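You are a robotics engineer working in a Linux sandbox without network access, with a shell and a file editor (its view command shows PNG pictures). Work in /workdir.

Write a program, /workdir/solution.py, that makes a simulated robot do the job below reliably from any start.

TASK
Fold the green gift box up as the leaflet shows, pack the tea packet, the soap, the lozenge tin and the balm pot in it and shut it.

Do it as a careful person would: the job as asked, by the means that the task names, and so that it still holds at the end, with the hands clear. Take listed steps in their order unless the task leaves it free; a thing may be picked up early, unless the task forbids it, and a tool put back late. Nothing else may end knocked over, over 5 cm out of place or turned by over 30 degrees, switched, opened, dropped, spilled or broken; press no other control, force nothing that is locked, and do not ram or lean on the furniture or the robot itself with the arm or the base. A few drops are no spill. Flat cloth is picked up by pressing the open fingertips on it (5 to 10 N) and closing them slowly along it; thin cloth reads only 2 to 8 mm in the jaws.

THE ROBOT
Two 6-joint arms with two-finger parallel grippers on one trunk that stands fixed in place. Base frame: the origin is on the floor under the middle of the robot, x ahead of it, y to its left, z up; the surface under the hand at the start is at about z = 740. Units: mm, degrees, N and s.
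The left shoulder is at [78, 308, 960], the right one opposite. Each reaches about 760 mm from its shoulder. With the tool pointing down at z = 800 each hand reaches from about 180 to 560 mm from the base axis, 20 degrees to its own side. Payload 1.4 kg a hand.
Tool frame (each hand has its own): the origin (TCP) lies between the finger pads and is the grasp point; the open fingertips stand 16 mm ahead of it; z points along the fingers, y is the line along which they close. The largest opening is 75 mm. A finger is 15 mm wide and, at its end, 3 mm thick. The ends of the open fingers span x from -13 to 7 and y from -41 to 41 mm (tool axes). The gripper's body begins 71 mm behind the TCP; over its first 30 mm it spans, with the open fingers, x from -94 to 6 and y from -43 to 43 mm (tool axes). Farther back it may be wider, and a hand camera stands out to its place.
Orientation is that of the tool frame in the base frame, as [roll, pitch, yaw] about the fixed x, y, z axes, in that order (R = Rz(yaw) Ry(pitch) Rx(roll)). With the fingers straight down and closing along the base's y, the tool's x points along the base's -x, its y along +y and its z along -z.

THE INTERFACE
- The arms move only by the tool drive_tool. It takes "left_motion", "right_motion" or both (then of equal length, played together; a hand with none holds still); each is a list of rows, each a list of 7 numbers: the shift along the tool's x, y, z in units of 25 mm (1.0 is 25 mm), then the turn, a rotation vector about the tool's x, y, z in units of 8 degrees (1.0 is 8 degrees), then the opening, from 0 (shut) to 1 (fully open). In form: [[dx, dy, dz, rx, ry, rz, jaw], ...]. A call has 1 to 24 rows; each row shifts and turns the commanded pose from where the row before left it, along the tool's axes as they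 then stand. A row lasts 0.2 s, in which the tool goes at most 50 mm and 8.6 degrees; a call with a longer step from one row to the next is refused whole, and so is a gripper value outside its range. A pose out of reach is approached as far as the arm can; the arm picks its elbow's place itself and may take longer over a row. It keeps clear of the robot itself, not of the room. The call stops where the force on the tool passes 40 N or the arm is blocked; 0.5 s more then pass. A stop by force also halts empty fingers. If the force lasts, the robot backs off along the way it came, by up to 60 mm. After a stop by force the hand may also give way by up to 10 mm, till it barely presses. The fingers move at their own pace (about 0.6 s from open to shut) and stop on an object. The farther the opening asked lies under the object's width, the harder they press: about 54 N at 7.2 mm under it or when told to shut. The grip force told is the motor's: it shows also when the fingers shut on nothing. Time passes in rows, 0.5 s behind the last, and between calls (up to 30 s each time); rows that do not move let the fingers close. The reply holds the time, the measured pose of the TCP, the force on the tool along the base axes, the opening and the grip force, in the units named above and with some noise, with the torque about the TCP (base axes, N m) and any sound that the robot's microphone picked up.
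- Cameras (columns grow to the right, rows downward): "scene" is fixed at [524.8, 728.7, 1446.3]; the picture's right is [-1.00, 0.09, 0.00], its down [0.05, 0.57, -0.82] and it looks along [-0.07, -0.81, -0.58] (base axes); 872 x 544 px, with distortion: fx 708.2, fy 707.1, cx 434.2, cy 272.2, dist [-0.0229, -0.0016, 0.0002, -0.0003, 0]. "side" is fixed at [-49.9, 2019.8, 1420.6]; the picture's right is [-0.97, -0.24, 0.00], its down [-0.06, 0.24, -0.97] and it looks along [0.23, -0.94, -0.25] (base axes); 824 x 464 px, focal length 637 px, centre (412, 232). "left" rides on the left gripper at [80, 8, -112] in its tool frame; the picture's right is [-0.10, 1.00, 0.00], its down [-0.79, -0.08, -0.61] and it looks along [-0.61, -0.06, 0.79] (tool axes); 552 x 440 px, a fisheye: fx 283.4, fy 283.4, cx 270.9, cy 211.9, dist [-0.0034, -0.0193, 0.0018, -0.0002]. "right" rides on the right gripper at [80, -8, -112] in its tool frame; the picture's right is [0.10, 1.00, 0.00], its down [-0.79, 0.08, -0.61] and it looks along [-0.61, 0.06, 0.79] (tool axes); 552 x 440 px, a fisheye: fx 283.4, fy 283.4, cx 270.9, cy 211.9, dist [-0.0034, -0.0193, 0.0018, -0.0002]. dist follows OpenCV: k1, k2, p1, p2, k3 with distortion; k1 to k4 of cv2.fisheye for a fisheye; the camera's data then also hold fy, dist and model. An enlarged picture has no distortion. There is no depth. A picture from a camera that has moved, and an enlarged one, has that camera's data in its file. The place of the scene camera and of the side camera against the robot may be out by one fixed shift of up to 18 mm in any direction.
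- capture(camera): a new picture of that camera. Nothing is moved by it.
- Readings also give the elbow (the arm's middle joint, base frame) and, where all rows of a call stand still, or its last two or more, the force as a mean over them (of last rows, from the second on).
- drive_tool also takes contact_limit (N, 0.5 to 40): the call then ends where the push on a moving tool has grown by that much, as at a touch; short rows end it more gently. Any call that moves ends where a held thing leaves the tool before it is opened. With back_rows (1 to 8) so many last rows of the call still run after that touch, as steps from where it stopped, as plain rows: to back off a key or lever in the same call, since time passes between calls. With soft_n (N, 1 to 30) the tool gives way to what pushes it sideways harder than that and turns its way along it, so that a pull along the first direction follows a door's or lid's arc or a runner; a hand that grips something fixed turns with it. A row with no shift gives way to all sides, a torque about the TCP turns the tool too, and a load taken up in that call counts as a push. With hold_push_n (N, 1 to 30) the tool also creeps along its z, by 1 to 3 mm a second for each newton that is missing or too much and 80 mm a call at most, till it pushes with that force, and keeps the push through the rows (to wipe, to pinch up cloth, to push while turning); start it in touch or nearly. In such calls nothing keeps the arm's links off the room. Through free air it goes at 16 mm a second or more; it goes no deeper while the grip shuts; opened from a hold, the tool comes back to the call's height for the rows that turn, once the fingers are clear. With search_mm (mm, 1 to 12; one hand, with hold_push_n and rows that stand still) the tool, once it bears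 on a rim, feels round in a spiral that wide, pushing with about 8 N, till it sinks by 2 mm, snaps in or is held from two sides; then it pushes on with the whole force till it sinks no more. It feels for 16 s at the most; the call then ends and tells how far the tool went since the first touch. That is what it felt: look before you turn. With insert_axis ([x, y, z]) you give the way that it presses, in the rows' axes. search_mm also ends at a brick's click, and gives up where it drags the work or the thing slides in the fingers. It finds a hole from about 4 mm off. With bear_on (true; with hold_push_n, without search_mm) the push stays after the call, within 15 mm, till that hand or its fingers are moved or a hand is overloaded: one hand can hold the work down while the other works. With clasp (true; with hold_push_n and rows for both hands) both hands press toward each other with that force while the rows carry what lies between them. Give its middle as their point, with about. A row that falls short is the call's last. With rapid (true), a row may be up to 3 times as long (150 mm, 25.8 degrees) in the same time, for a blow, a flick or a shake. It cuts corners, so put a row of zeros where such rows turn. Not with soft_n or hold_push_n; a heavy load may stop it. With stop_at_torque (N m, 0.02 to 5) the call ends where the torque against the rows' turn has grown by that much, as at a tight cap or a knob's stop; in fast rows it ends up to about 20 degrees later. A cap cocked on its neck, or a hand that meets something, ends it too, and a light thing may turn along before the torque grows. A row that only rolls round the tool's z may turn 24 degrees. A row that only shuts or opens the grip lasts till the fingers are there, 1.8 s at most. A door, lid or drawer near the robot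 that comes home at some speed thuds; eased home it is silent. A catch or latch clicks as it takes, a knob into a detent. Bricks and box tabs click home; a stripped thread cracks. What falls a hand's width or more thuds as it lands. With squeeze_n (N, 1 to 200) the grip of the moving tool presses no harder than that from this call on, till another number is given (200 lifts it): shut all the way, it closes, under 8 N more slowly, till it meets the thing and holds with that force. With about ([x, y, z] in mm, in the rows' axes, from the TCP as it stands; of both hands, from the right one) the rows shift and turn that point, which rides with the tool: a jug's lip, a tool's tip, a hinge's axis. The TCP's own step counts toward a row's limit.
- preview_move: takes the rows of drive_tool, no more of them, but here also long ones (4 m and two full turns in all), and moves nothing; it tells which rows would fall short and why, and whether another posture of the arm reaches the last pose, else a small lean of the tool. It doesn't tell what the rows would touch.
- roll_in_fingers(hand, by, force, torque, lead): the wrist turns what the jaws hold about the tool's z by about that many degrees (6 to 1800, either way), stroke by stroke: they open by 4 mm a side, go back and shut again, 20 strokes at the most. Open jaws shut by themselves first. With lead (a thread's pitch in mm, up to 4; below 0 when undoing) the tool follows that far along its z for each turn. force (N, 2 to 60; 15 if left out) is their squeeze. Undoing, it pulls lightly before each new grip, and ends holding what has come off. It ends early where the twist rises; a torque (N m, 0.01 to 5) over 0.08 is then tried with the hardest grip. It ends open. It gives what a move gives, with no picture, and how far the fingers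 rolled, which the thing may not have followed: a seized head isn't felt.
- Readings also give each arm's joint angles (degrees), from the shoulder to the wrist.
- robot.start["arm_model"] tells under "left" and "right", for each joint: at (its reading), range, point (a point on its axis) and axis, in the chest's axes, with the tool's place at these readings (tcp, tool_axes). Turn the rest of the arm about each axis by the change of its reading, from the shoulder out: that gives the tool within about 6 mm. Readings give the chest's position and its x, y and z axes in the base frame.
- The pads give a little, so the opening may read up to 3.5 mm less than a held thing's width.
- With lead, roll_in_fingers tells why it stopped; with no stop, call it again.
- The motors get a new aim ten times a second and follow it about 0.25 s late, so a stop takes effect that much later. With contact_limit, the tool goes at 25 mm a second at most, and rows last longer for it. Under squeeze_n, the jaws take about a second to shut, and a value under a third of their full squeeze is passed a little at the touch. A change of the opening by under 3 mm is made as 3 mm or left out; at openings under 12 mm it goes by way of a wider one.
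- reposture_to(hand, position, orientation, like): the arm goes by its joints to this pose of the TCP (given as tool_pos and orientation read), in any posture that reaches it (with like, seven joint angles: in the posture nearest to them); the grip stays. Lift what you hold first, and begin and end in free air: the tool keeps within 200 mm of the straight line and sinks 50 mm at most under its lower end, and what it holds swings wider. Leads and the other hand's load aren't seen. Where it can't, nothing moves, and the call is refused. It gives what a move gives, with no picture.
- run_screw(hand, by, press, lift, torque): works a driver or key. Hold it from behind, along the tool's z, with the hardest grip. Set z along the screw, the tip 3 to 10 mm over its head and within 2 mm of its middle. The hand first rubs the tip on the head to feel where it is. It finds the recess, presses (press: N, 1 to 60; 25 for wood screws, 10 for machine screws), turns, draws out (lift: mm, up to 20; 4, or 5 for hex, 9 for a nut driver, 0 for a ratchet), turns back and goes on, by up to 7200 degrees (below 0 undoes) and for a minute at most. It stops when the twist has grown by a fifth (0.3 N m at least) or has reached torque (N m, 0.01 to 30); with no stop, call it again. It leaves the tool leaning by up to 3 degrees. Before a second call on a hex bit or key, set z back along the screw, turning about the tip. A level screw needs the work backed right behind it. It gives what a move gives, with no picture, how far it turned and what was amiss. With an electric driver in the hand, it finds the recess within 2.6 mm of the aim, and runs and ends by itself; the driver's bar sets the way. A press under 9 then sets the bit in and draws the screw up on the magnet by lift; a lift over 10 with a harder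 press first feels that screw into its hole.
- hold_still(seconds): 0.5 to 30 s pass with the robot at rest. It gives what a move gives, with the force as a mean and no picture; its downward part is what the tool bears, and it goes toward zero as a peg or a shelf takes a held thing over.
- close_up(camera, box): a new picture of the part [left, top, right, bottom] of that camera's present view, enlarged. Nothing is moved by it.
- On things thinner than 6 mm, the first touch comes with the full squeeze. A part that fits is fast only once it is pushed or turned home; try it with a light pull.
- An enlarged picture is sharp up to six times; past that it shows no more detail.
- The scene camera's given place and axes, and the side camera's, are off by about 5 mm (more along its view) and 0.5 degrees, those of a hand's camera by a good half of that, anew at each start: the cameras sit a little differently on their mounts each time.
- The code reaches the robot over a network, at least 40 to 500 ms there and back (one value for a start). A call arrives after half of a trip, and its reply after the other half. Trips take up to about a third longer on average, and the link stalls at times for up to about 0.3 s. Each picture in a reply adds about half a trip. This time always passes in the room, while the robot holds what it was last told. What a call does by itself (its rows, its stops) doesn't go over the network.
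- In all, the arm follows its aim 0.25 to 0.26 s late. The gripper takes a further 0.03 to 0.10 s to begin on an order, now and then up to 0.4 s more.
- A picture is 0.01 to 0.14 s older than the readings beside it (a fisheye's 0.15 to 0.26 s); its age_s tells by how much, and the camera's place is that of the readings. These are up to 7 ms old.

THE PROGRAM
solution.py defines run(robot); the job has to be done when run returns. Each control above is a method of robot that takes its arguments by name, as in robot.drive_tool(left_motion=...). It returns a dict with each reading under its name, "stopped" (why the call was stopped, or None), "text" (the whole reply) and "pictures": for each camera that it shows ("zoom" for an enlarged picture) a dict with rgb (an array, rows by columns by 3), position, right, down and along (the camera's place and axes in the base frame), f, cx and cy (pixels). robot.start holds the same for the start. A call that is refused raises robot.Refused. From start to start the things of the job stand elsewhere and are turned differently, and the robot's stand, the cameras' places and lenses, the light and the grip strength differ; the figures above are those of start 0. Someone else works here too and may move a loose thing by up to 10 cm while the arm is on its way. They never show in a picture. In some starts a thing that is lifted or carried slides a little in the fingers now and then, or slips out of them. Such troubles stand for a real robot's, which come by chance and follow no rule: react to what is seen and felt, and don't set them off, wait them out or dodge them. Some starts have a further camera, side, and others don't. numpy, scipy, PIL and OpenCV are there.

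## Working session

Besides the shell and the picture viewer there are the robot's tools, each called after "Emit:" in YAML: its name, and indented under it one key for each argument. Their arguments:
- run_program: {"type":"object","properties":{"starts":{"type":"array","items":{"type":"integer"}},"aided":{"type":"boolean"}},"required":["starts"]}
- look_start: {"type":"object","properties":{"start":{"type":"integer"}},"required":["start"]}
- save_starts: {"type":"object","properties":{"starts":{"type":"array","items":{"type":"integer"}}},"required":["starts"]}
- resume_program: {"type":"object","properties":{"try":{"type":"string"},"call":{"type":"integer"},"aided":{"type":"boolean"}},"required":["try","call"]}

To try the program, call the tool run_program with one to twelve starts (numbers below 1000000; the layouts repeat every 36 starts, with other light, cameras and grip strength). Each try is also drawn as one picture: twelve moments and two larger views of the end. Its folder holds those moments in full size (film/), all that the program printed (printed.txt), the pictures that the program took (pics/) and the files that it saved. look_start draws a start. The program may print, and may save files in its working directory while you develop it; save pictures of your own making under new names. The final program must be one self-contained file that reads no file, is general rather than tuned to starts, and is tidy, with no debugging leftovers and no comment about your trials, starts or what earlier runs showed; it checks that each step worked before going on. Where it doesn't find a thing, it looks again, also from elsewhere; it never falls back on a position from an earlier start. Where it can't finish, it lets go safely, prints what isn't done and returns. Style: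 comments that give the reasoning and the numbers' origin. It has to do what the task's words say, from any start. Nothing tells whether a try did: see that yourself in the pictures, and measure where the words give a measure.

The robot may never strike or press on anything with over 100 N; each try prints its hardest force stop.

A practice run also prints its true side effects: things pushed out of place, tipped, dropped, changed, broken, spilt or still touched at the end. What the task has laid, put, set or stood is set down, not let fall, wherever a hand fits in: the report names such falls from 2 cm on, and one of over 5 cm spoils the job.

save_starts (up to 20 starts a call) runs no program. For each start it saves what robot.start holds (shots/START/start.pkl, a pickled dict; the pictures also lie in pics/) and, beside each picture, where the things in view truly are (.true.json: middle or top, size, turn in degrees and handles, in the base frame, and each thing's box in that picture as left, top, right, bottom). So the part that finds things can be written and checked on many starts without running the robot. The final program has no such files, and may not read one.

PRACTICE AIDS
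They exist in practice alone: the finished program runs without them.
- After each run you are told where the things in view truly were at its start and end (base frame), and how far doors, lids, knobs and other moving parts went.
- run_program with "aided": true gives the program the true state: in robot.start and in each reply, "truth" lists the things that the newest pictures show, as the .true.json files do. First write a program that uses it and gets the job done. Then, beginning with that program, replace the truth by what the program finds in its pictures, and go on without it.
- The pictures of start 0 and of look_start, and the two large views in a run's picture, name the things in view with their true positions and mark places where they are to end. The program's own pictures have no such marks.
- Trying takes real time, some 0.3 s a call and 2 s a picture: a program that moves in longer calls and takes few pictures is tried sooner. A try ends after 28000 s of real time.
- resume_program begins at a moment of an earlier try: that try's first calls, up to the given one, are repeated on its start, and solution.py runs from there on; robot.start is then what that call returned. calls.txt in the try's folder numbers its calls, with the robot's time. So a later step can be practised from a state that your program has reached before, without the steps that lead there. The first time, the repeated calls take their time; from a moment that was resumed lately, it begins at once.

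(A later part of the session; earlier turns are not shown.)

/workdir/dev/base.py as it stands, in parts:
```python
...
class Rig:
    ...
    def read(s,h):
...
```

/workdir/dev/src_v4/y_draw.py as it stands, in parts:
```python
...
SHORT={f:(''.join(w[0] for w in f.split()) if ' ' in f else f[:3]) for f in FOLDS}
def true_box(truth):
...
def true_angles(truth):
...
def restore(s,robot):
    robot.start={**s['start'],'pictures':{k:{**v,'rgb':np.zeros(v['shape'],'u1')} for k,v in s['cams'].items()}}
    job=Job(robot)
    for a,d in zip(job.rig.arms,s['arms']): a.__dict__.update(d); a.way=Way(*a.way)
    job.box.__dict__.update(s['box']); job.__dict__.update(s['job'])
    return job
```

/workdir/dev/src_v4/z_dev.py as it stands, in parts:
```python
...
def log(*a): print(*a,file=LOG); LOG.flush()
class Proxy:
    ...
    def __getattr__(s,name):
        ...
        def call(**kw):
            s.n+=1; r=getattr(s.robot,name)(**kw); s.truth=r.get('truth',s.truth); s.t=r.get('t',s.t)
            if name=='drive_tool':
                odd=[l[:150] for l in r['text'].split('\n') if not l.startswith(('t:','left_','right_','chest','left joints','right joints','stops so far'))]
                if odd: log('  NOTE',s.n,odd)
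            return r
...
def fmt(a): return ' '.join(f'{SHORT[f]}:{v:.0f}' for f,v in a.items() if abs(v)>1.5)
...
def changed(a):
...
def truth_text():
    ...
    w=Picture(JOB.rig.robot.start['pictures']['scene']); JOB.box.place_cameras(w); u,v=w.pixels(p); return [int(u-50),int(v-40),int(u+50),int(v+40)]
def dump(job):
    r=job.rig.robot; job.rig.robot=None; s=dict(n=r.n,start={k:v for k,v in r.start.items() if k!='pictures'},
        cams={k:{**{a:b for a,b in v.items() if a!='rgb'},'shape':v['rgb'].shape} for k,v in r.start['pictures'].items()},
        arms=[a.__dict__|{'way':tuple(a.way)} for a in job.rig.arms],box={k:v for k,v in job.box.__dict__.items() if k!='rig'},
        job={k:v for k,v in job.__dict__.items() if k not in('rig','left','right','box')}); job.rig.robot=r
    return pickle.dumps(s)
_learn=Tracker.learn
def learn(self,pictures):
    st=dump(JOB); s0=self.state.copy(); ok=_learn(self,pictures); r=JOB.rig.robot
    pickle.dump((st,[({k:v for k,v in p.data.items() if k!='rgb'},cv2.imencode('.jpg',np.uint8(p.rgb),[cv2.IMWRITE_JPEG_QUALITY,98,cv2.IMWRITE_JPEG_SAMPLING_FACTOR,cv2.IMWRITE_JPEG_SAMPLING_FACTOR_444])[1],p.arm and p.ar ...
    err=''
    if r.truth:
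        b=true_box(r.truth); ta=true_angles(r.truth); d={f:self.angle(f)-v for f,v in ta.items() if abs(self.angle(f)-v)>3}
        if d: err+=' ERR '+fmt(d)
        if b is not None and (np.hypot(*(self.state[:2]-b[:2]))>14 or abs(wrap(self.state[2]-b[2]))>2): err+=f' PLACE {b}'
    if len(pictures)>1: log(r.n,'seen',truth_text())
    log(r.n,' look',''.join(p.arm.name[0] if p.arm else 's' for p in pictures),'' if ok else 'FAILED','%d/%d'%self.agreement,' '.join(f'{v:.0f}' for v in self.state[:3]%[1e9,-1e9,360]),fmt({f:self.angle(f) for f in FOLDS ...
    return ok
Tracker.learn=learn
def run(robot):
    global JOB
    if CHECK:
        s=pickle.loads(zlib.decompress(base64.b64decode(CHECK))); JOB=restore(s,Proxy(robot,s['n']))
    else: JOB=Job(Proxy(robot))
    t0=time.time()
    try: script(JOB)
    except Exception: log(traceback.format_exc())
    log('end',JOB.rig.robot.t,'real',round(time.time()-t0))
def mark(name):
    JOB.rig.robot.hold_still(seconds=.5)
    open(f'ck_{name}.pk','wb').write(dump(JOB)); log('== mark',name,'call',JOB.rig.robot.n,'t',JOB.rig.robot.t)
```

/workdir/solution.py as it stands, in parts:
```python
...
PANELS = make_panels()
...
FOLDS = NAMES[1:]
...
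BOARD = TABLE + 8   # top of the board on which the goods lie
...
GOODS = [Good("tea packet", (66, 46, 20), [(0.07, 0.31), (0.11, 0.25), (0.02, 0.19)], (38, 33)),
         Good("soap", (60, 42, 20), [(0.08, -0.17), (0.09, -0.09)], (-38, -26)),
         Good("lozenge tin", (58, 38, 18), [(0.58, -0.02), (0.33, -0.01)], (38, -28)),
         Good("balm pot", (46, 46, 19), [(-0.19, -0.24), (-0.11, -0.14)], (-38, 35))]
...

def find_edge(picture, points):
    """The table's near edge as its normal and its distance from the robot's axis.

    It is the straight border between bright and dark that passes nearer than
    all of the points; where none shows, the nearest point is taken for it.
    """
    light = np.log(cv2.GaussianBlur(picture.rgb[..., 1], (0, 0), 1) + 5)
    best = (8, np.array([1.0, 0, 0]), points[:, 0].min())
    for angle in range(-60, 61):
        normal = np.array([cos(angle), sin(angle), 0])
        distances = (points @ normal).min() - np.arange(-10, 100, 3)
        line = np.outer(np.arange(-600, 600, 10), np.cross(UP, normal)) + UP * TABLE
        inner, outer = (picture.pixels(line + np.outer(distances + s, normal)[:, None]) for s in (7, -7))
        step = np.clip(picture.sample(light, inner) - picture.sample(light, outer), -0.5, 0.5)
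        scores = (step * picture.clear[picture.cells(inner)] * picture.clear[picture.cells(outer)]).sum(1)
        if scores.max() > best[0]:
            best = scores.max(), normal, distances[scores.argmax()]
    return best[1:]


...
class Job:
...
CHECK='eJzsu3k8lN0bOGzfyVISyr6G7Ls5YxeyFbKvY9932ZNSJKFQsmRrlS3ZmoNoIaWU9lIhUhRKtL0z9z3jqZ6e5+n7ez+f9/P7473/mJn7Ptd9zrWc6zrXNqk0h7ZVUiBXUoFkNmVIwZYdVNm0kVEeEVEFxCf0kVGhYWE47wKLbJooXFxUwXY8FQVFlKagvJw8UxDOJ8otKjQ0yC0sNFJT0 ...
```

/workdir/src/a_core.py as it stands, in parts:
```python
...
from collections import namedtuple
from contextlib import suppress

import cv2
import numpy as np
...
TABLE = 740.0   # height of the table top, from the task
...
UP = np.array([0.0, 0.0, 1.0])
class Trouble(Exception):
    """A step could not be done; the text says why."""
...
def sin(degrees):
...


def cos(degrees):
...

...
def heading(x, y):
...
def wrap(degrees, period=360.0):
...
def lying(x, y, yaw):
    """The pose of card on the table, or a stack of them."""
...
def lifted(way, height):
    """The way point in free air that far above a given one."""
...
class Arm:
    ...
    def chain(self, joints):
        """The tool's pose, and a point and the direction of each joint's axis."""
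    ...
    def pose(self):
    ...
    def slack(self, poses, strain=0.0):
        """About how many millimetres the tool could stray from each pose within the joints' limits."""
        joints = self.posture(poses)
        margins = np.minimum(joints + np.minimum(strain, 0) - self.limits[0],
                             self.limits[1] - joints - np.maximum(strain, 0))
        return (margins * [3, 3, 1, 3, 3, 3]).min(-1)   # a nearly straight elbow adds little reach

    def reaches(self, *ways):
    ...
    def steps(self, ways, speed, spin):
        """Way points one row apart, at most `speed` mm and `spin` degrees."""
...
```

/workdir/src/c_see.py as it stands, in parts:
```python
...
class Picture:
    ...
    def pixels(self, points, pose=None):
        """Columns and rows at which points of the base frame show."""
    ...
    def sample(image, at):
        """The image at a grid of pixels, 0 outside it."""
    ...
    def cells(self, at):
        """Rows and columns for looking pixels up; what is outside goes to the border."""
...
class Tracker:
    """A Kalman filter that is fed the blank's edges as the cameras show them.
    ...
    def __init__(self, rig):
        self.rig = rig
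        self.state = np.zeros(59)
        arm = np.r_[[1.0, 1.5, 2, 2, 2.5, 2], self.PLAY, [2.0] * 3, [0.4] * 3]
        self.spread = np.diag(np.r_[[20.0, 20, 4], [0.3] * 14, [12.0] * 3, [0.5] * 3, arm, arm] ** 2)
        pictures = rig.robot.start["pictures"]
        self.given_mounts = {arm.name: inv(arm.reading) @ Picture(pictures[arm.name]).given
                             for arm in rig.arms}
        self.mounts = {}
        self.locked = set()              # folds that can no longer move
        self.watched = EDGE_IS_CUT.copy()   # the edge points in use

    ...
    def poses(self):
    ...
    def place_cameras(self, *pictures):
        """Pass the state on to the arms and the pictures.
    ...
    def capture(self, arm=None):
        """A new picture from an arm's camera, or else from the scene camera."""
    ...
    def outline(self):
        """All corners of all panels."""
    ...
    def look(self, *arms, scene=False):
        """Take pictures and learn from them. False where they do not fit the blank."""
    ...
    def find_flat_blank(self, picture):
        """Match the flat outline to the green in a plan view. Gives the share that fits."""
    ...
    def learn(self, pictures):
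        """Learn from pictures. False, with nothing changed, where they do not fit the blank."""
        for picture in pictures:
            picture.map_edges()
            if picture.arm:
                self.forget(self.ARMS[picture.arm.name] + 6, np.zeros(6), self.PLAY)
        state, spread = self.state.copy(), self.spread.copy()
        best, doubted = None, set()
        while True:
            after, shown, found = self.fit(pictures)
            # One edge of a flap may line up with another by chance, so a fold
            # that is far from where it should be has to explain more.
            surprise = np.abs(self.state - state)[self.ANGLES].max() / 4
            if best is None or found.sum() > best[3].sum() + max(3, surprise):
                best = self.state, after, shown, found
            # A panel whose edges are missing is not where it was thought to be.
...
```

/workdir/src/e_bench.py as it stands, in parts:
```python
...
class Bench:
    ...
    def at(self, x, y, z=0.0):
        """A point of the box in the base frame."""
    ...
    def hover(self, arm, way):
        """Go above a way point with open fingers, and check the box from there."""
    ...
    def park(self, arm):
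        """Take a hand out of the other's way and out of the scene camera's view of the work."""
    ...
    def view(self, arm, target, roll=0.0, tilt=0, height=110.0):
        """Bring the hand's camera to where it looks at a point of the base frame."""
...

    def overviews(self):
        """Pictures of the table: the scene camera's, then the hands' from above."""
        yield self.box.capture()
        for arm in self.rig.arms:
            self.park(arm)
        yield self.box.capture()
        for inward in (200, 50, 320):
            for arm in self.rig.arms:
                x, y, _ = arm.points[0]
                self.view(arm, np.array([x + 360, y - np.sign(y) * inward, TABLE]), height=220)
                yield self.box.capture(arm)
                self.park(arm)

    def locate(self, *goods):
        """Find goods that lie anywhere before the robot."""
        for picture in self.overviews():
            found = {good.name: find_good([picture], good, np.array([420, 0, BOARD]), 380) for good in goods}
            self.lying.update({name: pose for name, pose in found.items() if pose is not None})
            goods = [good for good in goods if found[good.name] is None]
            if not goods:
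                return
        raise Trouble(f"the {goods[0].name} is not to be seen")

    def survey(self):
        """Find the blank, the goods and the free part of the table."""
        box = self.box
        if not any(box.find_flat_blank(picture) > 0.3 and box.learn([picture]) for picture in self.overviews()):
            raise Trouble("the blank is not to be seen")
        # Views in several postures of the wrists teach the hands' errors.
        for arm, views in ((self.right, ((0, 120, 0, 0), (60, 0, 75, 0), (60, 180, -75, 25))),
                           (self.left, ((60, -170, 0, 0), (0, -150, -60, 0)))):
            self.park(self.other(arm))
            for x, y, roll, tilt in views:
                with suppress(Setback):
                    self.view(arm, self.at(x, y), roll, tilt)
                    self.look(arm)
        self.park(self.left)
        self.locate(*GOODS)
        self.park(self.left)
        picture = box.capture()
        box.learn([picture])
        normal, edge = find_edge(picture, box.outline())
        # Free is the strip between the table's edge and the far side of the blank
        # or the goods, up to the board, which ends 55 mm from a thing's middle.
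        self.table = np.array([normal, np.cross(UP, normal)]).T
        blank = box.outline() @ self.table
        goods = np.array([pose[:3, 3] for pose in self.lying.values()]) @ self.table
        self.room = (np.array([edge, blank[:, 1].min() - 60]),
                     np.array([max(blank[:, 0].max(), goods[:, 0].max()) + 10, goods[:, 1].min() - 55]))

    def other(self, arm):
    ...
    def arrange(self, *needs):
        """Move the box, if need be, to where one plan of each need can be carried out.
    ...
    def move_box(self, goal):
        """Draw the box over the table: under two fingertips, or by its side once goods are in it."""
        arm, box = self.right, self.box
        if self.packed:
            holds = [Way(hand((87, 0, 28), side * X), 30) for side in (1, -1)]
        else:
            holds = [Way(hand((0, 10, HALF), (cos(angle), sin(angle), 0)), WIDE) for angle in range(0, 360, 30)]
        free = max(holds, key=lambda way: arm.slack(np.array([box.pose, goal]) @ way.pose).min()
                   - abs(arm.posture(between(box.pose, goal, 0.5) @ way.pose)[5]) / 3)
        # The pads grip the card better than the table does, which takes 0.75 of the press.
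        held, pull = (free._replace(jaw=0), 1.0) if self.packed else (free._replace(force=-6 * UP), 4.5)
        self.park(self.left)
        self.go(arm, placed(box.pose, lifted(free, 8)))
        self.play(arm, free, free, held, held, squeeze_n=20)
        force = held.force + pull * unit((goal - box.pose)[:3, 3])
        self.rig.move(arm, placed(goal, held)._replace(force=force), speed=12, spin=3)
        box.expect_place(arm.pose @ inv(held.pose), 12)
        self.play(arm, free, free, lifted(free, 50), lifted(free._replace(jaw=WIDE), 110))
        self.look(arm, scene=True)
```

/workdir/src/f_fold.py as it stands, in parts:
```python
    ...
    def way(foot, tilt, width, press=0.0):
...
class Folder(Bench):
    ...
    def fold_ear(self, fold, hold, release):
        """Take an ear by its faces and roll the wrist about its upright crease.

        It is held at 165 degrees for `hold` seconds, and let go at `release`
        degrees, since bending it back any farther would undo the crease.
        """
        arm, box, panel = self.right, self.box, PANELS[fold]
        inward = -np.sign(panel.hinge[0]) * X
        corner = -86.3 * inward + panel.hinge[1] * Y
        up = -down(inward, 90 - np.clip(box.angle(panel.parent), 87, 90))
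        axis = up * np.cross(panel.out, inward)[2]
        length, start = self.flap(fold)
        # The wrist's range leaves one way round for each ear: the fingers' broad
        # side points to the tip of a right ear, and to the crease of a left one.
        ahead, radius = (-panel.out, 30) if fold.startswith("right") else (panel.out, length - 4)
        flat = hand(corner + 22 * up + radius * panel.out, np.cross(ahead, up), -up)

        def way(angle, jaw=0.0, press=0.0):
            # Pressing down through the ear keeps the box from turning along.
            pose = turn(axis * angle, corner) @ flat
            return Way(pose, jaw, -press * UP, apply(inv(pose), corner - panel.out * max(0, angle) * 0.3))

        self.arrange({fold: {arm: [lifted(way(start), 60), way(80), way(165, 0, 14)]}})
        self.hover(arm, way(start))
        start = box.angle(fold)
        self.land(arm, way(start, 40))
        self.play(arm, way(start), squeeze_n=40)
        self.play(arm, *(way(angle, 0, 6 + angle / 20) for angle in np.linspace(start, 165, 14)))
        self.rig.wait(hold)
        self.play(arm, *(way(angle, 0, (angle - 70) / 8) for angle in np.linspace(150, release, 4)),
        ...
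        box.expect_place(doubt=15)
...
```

View /tmp/a.png

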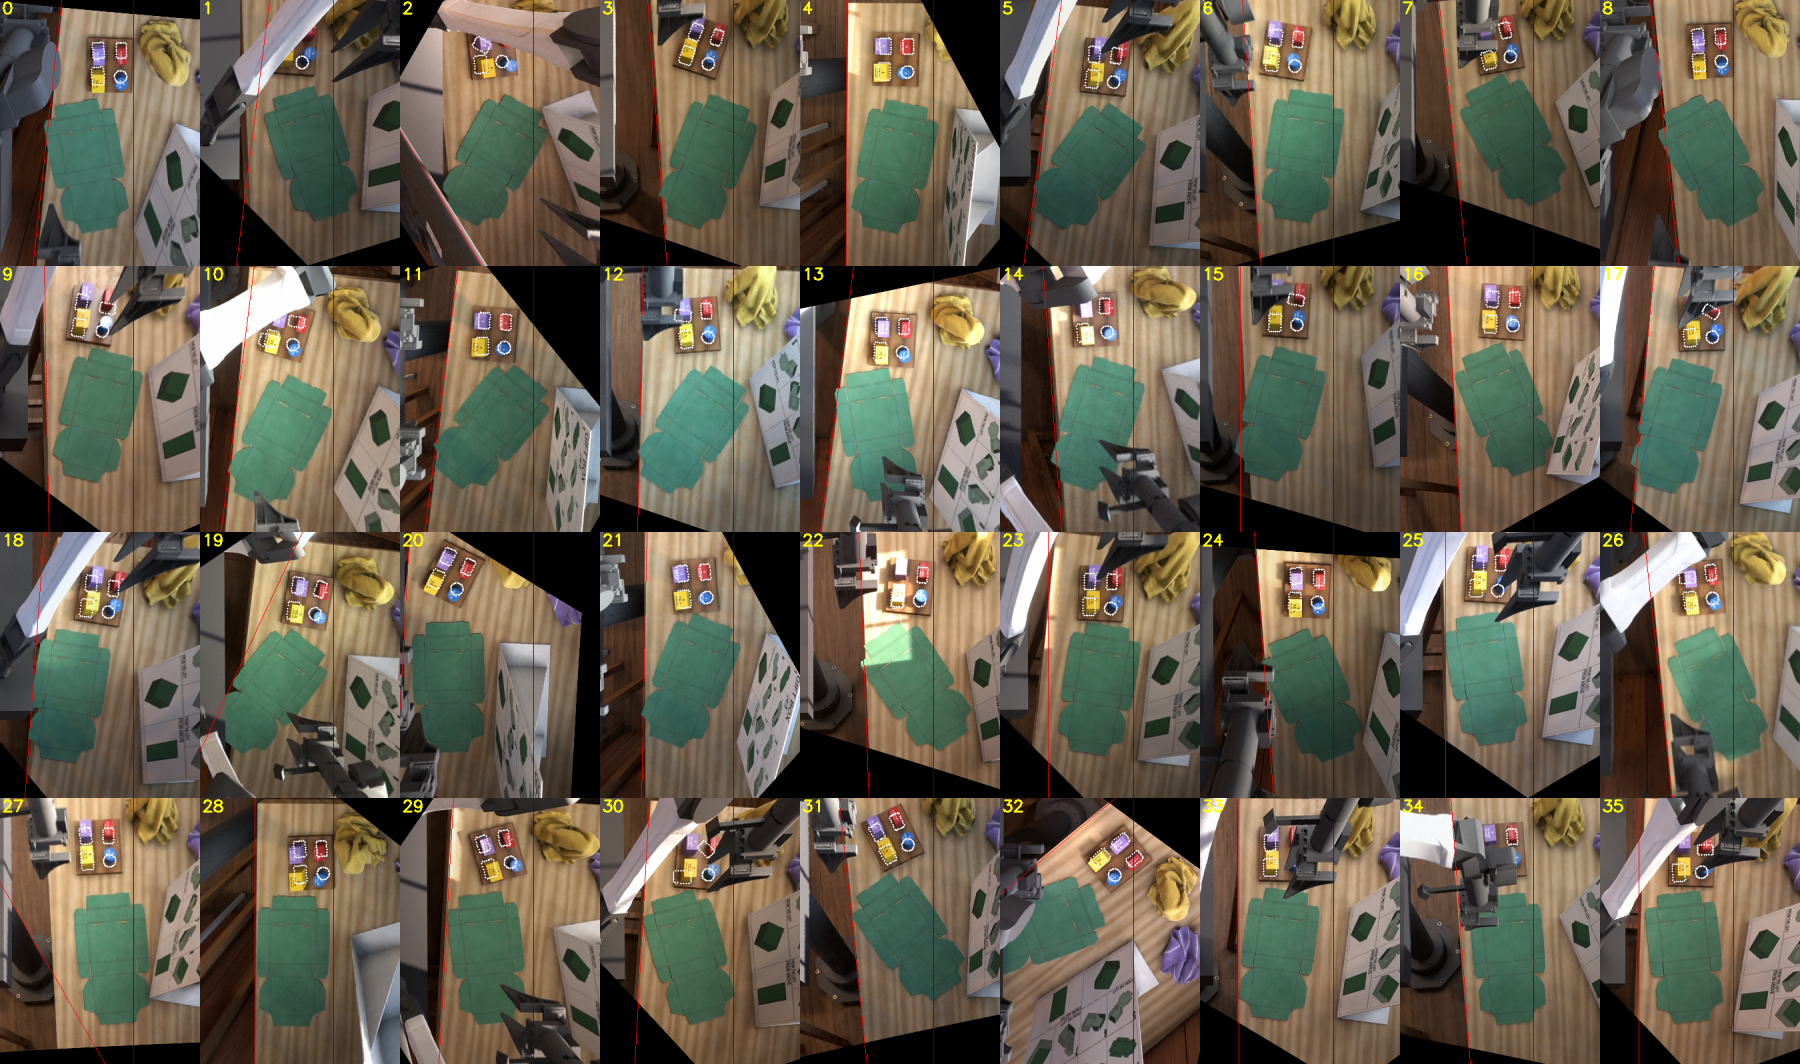

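```bash
cd /workdir/src && python3 - <<'E'
s=open('d_goods.py').read()
a=s.index('def find_edge')
s=s[:a]+'''def find_edge(pictures, points):
    """The table's near edge as its normal and its distance from the robot's axis.

    It is the straight border between bright and dark that passes nearer than
    the points; where none shows, the nearest point is taken for it.
    """
    lights = [np.log(cv2.GaussianBlur(picture.rgb[..., 1], (0, 0), 1) + 5) for picture in pictures]
    best = (8, np.array([1.0, 0, 0]), points[:, 0].min())
    for angle in range(-60, 61):
        normal = np.array([cos(angle), sin(angle), 0])
        distances = (points @ normal).min() - np.arange(-25, 120, 3)   # a corner may overhang
        line = np.outer(np.arange(-600, 600, 10), np.cross(UP, normal)) + UP * TABLE
        scores = 0
        for picture, light in zip(pictures, lights):
            inner, outer = (picture.pixels(line + np.outer(distances + s, normal)[:, None]) for s in (7, -7))
            step = np.clip(picture.sample(light, inner) - picture.sample(light, outer), -0.5, 0.5)
            scores += (step * picture.clear[picture.cells(inner)] * picture.clear[picture.cells(outer)]).sum(1)
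        if scores.max() > best[0]:
            best = scores.max(), normal, distances[scores.argmax()]
    return best[1:]


'''
open('d_goods.py','w').write(s)
s=open('c_see.py').read()
s=s.replace('''        state, spread = self.state.copy(), self.spread.copy()
''','''        self.latest = pictures
        state, spread = self.state.copy(), self.spread.copy()
''').replace('''        self.mounts = {}
''','''        self.mounts = {}
        self.latest = []                 # the pictures last learnt from
''')
open('c_see.py','w').write(s)
s=open('e_bench.py').read()
a=s.index('    def overviews'); b=s.index('        # Free is the strip')
s=s[:a]+'''    def overviews(self):
        """Pairs of pictures, a hand's from above and the scene camera's, that cover the table."""
        for arm, y, roll in ((self.left, 100, 0), (self.right, -120, 0), (self.left, 200, -40),
                             (self.right, 20, 40), (self.right, -300, 0)):
            self.park(self.other(arm))
            self.view(arm, np.array([440, y, TABLE]), roll, height=220)
            yield [self.box.capture(arm), self.box.capture()]

    def locate(self, *goods):
        """Find goods that lie anywhere before the robot."""
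        for pictures in self.overviews():
            found = {good.name: find_good(pictures, good, np.array([420, 0, BOARD]), 380) for good in goods}
            self.lying.update({name: pose for name, pose in found.items() if pose is not None})
            goods = [good for good in goods if found[good.name] is None]
            if not goods:
                return
        raise Trouble(f"the {goods[0].name} is not to be seen")

    def survey(self):
        """Find the blank, the goods and the free part of the table."""
        box = self.box
        if not any(box.find_flat_blank(picture) > 0.3 and box.learn([picture])
                   for pictures in chain([[box.capture()]], self.overviews()) for picture in pictures):
            raise Trouble("the blank is not to be seen")
        # Views in several postures of the wrists teach the hands' errors.
        pictures = []
        for arm, views in ((self.right, ((0, 120, 0, 0), (60, 0, 75, 0), (60, 180, -75, 25))),
                           (self.left, ((60, -170, 0, 0), (0, -150, -60, 0)))):
            self.park(self.other(arm))
            for x, y, roll, tilt in views:
                with suppress(Setback):
                    self.view(arm, self.at(x, y), roll, tilt)
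                    self.look(arm, scene=not roll)
                    pictures += box.latest
        self.locate(*GOODS)
        self.park(self.left)
        box.place_cameras(*pictures)
        middles = np.array([pose[:3, 3] for pose in self.lying.values()])
        normal, edge = find_edge(pictures, np.vstack([box.outline(), middles]))
'''+s[b:]
s=s.replace('''        blank = box.outline() @ self.table
        goods = np.array([pose[:3, 3] for pose in self.lying.values()]) @ self.table
''','''        blank, goods = box.outline() @ self.table, middles @ self.table
''')
open('e_bench.py','w').write(s)
s=open('a_core.py').read()
s=s.replace('from contextlib import suppress\n','from contextlib import suppress\nfrom itertools import chain\n')
s=s.replace('''        return (margins * [3, 3, 1, 3, 3, 3]).min(-1)   # a nearly straight elbow adds little reach
''','''        # A nearly straight elbow adds little reach; the trunk is within 200 mm of the axis.
        return np.minimum((margins * [3, 3, 1, 3, 3, 3]).min(-1), np.linalg.norm(poses[..., :2, 3], axis=-1) - 200)
''')
open('a_core.py','w').write(s)
s=open('f_fold.py').read()
s=s.replace("arm, box, panel = self.right, self.box, PANELS[fold]\n        inward","box, panel = self.box, PANELS[fold]\n        inward")
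s=s.replace('''        self.arrange({fold: {arm: [lifted(way(start), 60), way(80), way(165, 0, 14)]}})
''','''        keys = [lifted(way(start), 60), way(80), way(165, 0, 14)]
        arm = self.arrange({arm: {arm: keys} for arm in (self.right, self.left)})
''')
s=s.replace('''        self.look(arm, scene=True)

    def crease_top''','''        self.look(arm, scene=True)
        self.park(self.left)

    def crease_top''').replace('''        self.hover(arm, way(start))
''','''        self.park(self.other(arm))
        self.hover(arm, way(start))
''')
open('f_fold.py','w').write(s)

s=open('z_dev.py').read()
a=s.index('def dump(job)')
s=s[:a]+'''def dump(job):
    r=job.rig.robot; job.rig.robot=None; s=dict(n=r.n,start={k:v for k,v in r.start.items() if k not in('pictures','truth')},clicks=job.rig.clicks,
        cams={k:{**{a:b for a,b in v.items() if a!='rgb'},'shape':v['rgb'].shape} for k,v in r.start['pictures'].items()},
        arms=[a.__dict__|{'way':tuple(a.way)} for a in job.rig.arms],box={k:v for k,v in job.box.__dict__.items() if k not in('rig','latest')},
        job={k:v for k,v in job.__dict__.items() if k not in('rig','left','right','box')}); job.rig.robot=r
    return pickle.dumps(s)
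def pack_pictures(pictures): return [({k:v for k,v in p.data.items() if k!='rgb'},cv2.imencode('.jpg',np.uint8(p.rgb),[cv2.IMWRITE_JPEG_QUALITY,96,cv2.IMWRITE_JPEG_SAMPLING_FACTOR,cv2.IMWRITE_JPEG_SAMPLING_FACTOR_444])[1],p.arm and p.arm.name) for p in pictures]
_learn=Tracker.learn
def learn(self,pictures):
    st=dump(JOB); s0=self.state.copy(); ok=_learn(self,pictures); r=JOB.rig.robot
    pickle.dump((st,pack_pictures(pictures),r.truth),open(f'k{r.n:04d}.pk','wb'))
    err=''
    if r.truth:
        b=true_box(r.truth); ta=true_angles(r.truth); d={f:self.angle(f)-v for f,v in ta.items() if abs(self.angle(f)-v)>(10 if f in('top','inner') else 4.5)}
        if d: err+=' ERR '+fmt(d)
        if b is not None and (np.hypot(*(self.state[:2]-b[:2]))>18 or abs(wrap(self.state[2]-b[2]))>3): err+=f' PLACE {b}'
    log(r.n,' look',''.join(p.arm.name[0] if p.arm else 's' for p in pictures),'' if ok else 'FAILED','%d/%d'%self.agreement,' '.join(f'{v:.0f}' for v in self.state[:3]%[1e9,-1e9,360]),err,'#',fmt({f:self.angle(f) for f in FOLDS}))
    return ok
Tracker.learn=learn
_find_good=find_good
def find_good(pictures,good,centre,reach,*a):
    p=_find_good(pictures,good,centre,reach,*a); r=JOB.rig.robot; t={t['name']:t for t in r.truth or []}.get(good.name); e=''
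    pickle.dump((dump(JOB),pack_pictures(pictures),r.truth,good.name,centre,reach),open(f'g{r.n:04d}{good.name[0]}.pk','wb'))
    if t and p is not None:
        d=p[:2,3]-t['centre'][:2]; y=wrap(heading(*p[:2,0])-t['yaw'],180)*(good.size[0]!=46); e=f'{d} {y:.0f}'+' ERR'*int(np.hypot(*d)>16 or abs(y)>8)
    log(r.n,' look',good.name,reach,find_good.shares,'FAILED' if p is None else e); return p
def traced(cls,name):
    f=getattr(cls,name)
    def g(self,*a):
        n=self.rig.robot.n; open(f'ck_{n}.pk','wb').write(dump(JOB)); tag=name+''.join(' '+(SHORT.get(x,x) if isinstance(x,str) else x.name if isinstance(x,Good) else '%d,%d,%d'%(*x[:2,3],heading(*x[:2,0])%360)) for x in a[:1])
        try: r=f(self,*a)
        except Trouble as e: log(n,tag,'!!',str(e)[:110]); raise
        log(n,tag,truth_text() or '~ '+changed({f:self.box.angle(f) for f in FOLDS})); return r
    setattr(cls,name,g)
for _n in 'move_box pinch flatten fold_ear crease_top roll_front press_tabs crease_back shut_lid pack'.split(): traced(Job,_n)
def run(robot):
    global JOB
    if CHECK:
        s=pickle.loads(zlib.decompress(base64.b64decode(CHECK))); JOB=restore(s,Proxy(robot,s['n']))
    else: JOB=Job(Proxy(robot))
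    t0=time.time()
    try: script(JOB)
    except Trouble as e: log('TROUBLE',e)
    except Exception: log(traceback.format_exc())
    log('end',JOB.rig.robot.n,JOB.rig.robot.t,'real',round(time.time()-t0))
'''
s=s.replace("if odd: log('  NOTE',s.n,odd)","if odd: log(s.n,' NOTE',*odd)")
open('z_dev.py','w').write(s)
s=open('y_draw.py').read()
s=s.replace("job.__dict__.update(s['job'])","job.__dict__.update(s['job']); job.rig.clicks=s.get('clicks',0)")
open('y_draw.py','w').write(s)
s=open('mk').read()
s=s.replace("(f'k{int(m):04d}.pk' if m.isdigit() else f'ck_{m}.pk'))[0]","(f'k{int(m[1:]):04d}.pk' if m[0]=='k' else f'ck_{m}.pk'))[0]").replace("if m.isdigit() else b","if m[0]=='k' else b").replace("{sys.argv[2]}*/","{sys.argv[2].replace(\".\",\"_start\")}/")
open('mk','w').write(s)
E
cat > lg <<'E'
#!/usr/bin/env python3
# lg [run[.start]] [from [to]] ; A=1 all looks
import sys,glob,os,re
rs=sorted(glob.glob('/workdir/runs/*'),key=lambda d:[int(v) for v in re.findall(r'\d+',d)]); a=sys.argv[1:] or [os.path.basename(rs[-1])[:3]]
lo,hi=(list(map(int,a[1:]))+[0,9999][len(a)-1:])
for d in rs:
    b=os.path.basename(d)
    if not(b==a[0].replace('.','_start') or b[:3]==a[0]): continue
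    print('\n==',b,end=''); last=None; seen=set()
    for l in open(d+'/log.txt'):
        l=l.rstrip(); w=l.split()
        if not w or re.fullmatch(r' +[~^]+',l) or w[0].isdigit() and not lo<=int(w[0])<=hi: continue
        if not os.environ.get('A'):
            if ' look ' in l:
                l=l.split('#')[0]; key=re.sub(r'[-\d./\[\] ]','',l.split('ERR')[-1])
                if not re.search('ERR|FAILED|PLACE',l) or ('FAILED' not in l and key in seen): continue
                seen.add(key)
            if 'left the tool' in l and 'NOTE' in l: continue
            if w[1:2] in(['pinch'],['flatten']) and '!!' not in l:
                m=re.search(r'\b'+w[2]+r':(-?\d+)',l); v=w[1][0]+(m[1] if m else '=')
                print(' '+v if last==w[2] else f'; {w[0]} {w[2]} {v}',end=''); last=w[2]; continue
            if '!!' not in l and w[1:2]==['move_box']: print(f'; >{w[2]}',end=''); last=None; continue
            if '!!' not in l: l=re.sub(r'\| \d+ -\d+ \d+','',l)
            print('; '+' '.join(l.split())[:170],end='')
        else: print('\n'+l[:200],end='')
        last=None
    print('\n'+''.join(open(d+'/printed.txt').readlines()[-1:]),end='')
E
cat > full.py <<'E'
FIRST,LAST_STEP=0,7
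def script(j):
    for what,step in j.steps()[FIRST:LAST_STEP]:
        step()
        if step==j.survey: log(j.rig.robot.n,'room',round(heading(*j.table[:2,0])),*np.r_[j.room].astype(int))
E
sed -i 's/j.box.capture=lambda arm=None:j.box.prepare(st\[.pictures.\]\[.scene.\]);/& j.box.latest=[];/' t7.py; python3 t7.py 6 20 32; ./mk full.py
```

```text
6 [ 279. -632.  639.  -25.] ls:27>(467,-222,171) ear:25>(431,-222,181) rw:25>(455,-198,186) t:53>(431,-174,176)r15 s:60r30 l:27l30 b:60r15 shut:27>(407,-162,181) 3s
20 [ 120. -573.  445.   51.] ear:27>(257,-275,181) ear:19>(305,-227,171) t:27r8 s:34r22 l:21r22 b:34r15 1s
32 [ 112. -246.  490.  363.] ear:23>(252,-88,160) ear:24>(288,-124,145) ear:22>(204,-172,150) roll:24>(300,-64,155) tip:7>(372,-40,120) t:14l15 s:14l15 l:14l30 b:14r22 shut:17>(324,-28,180) 2s
```

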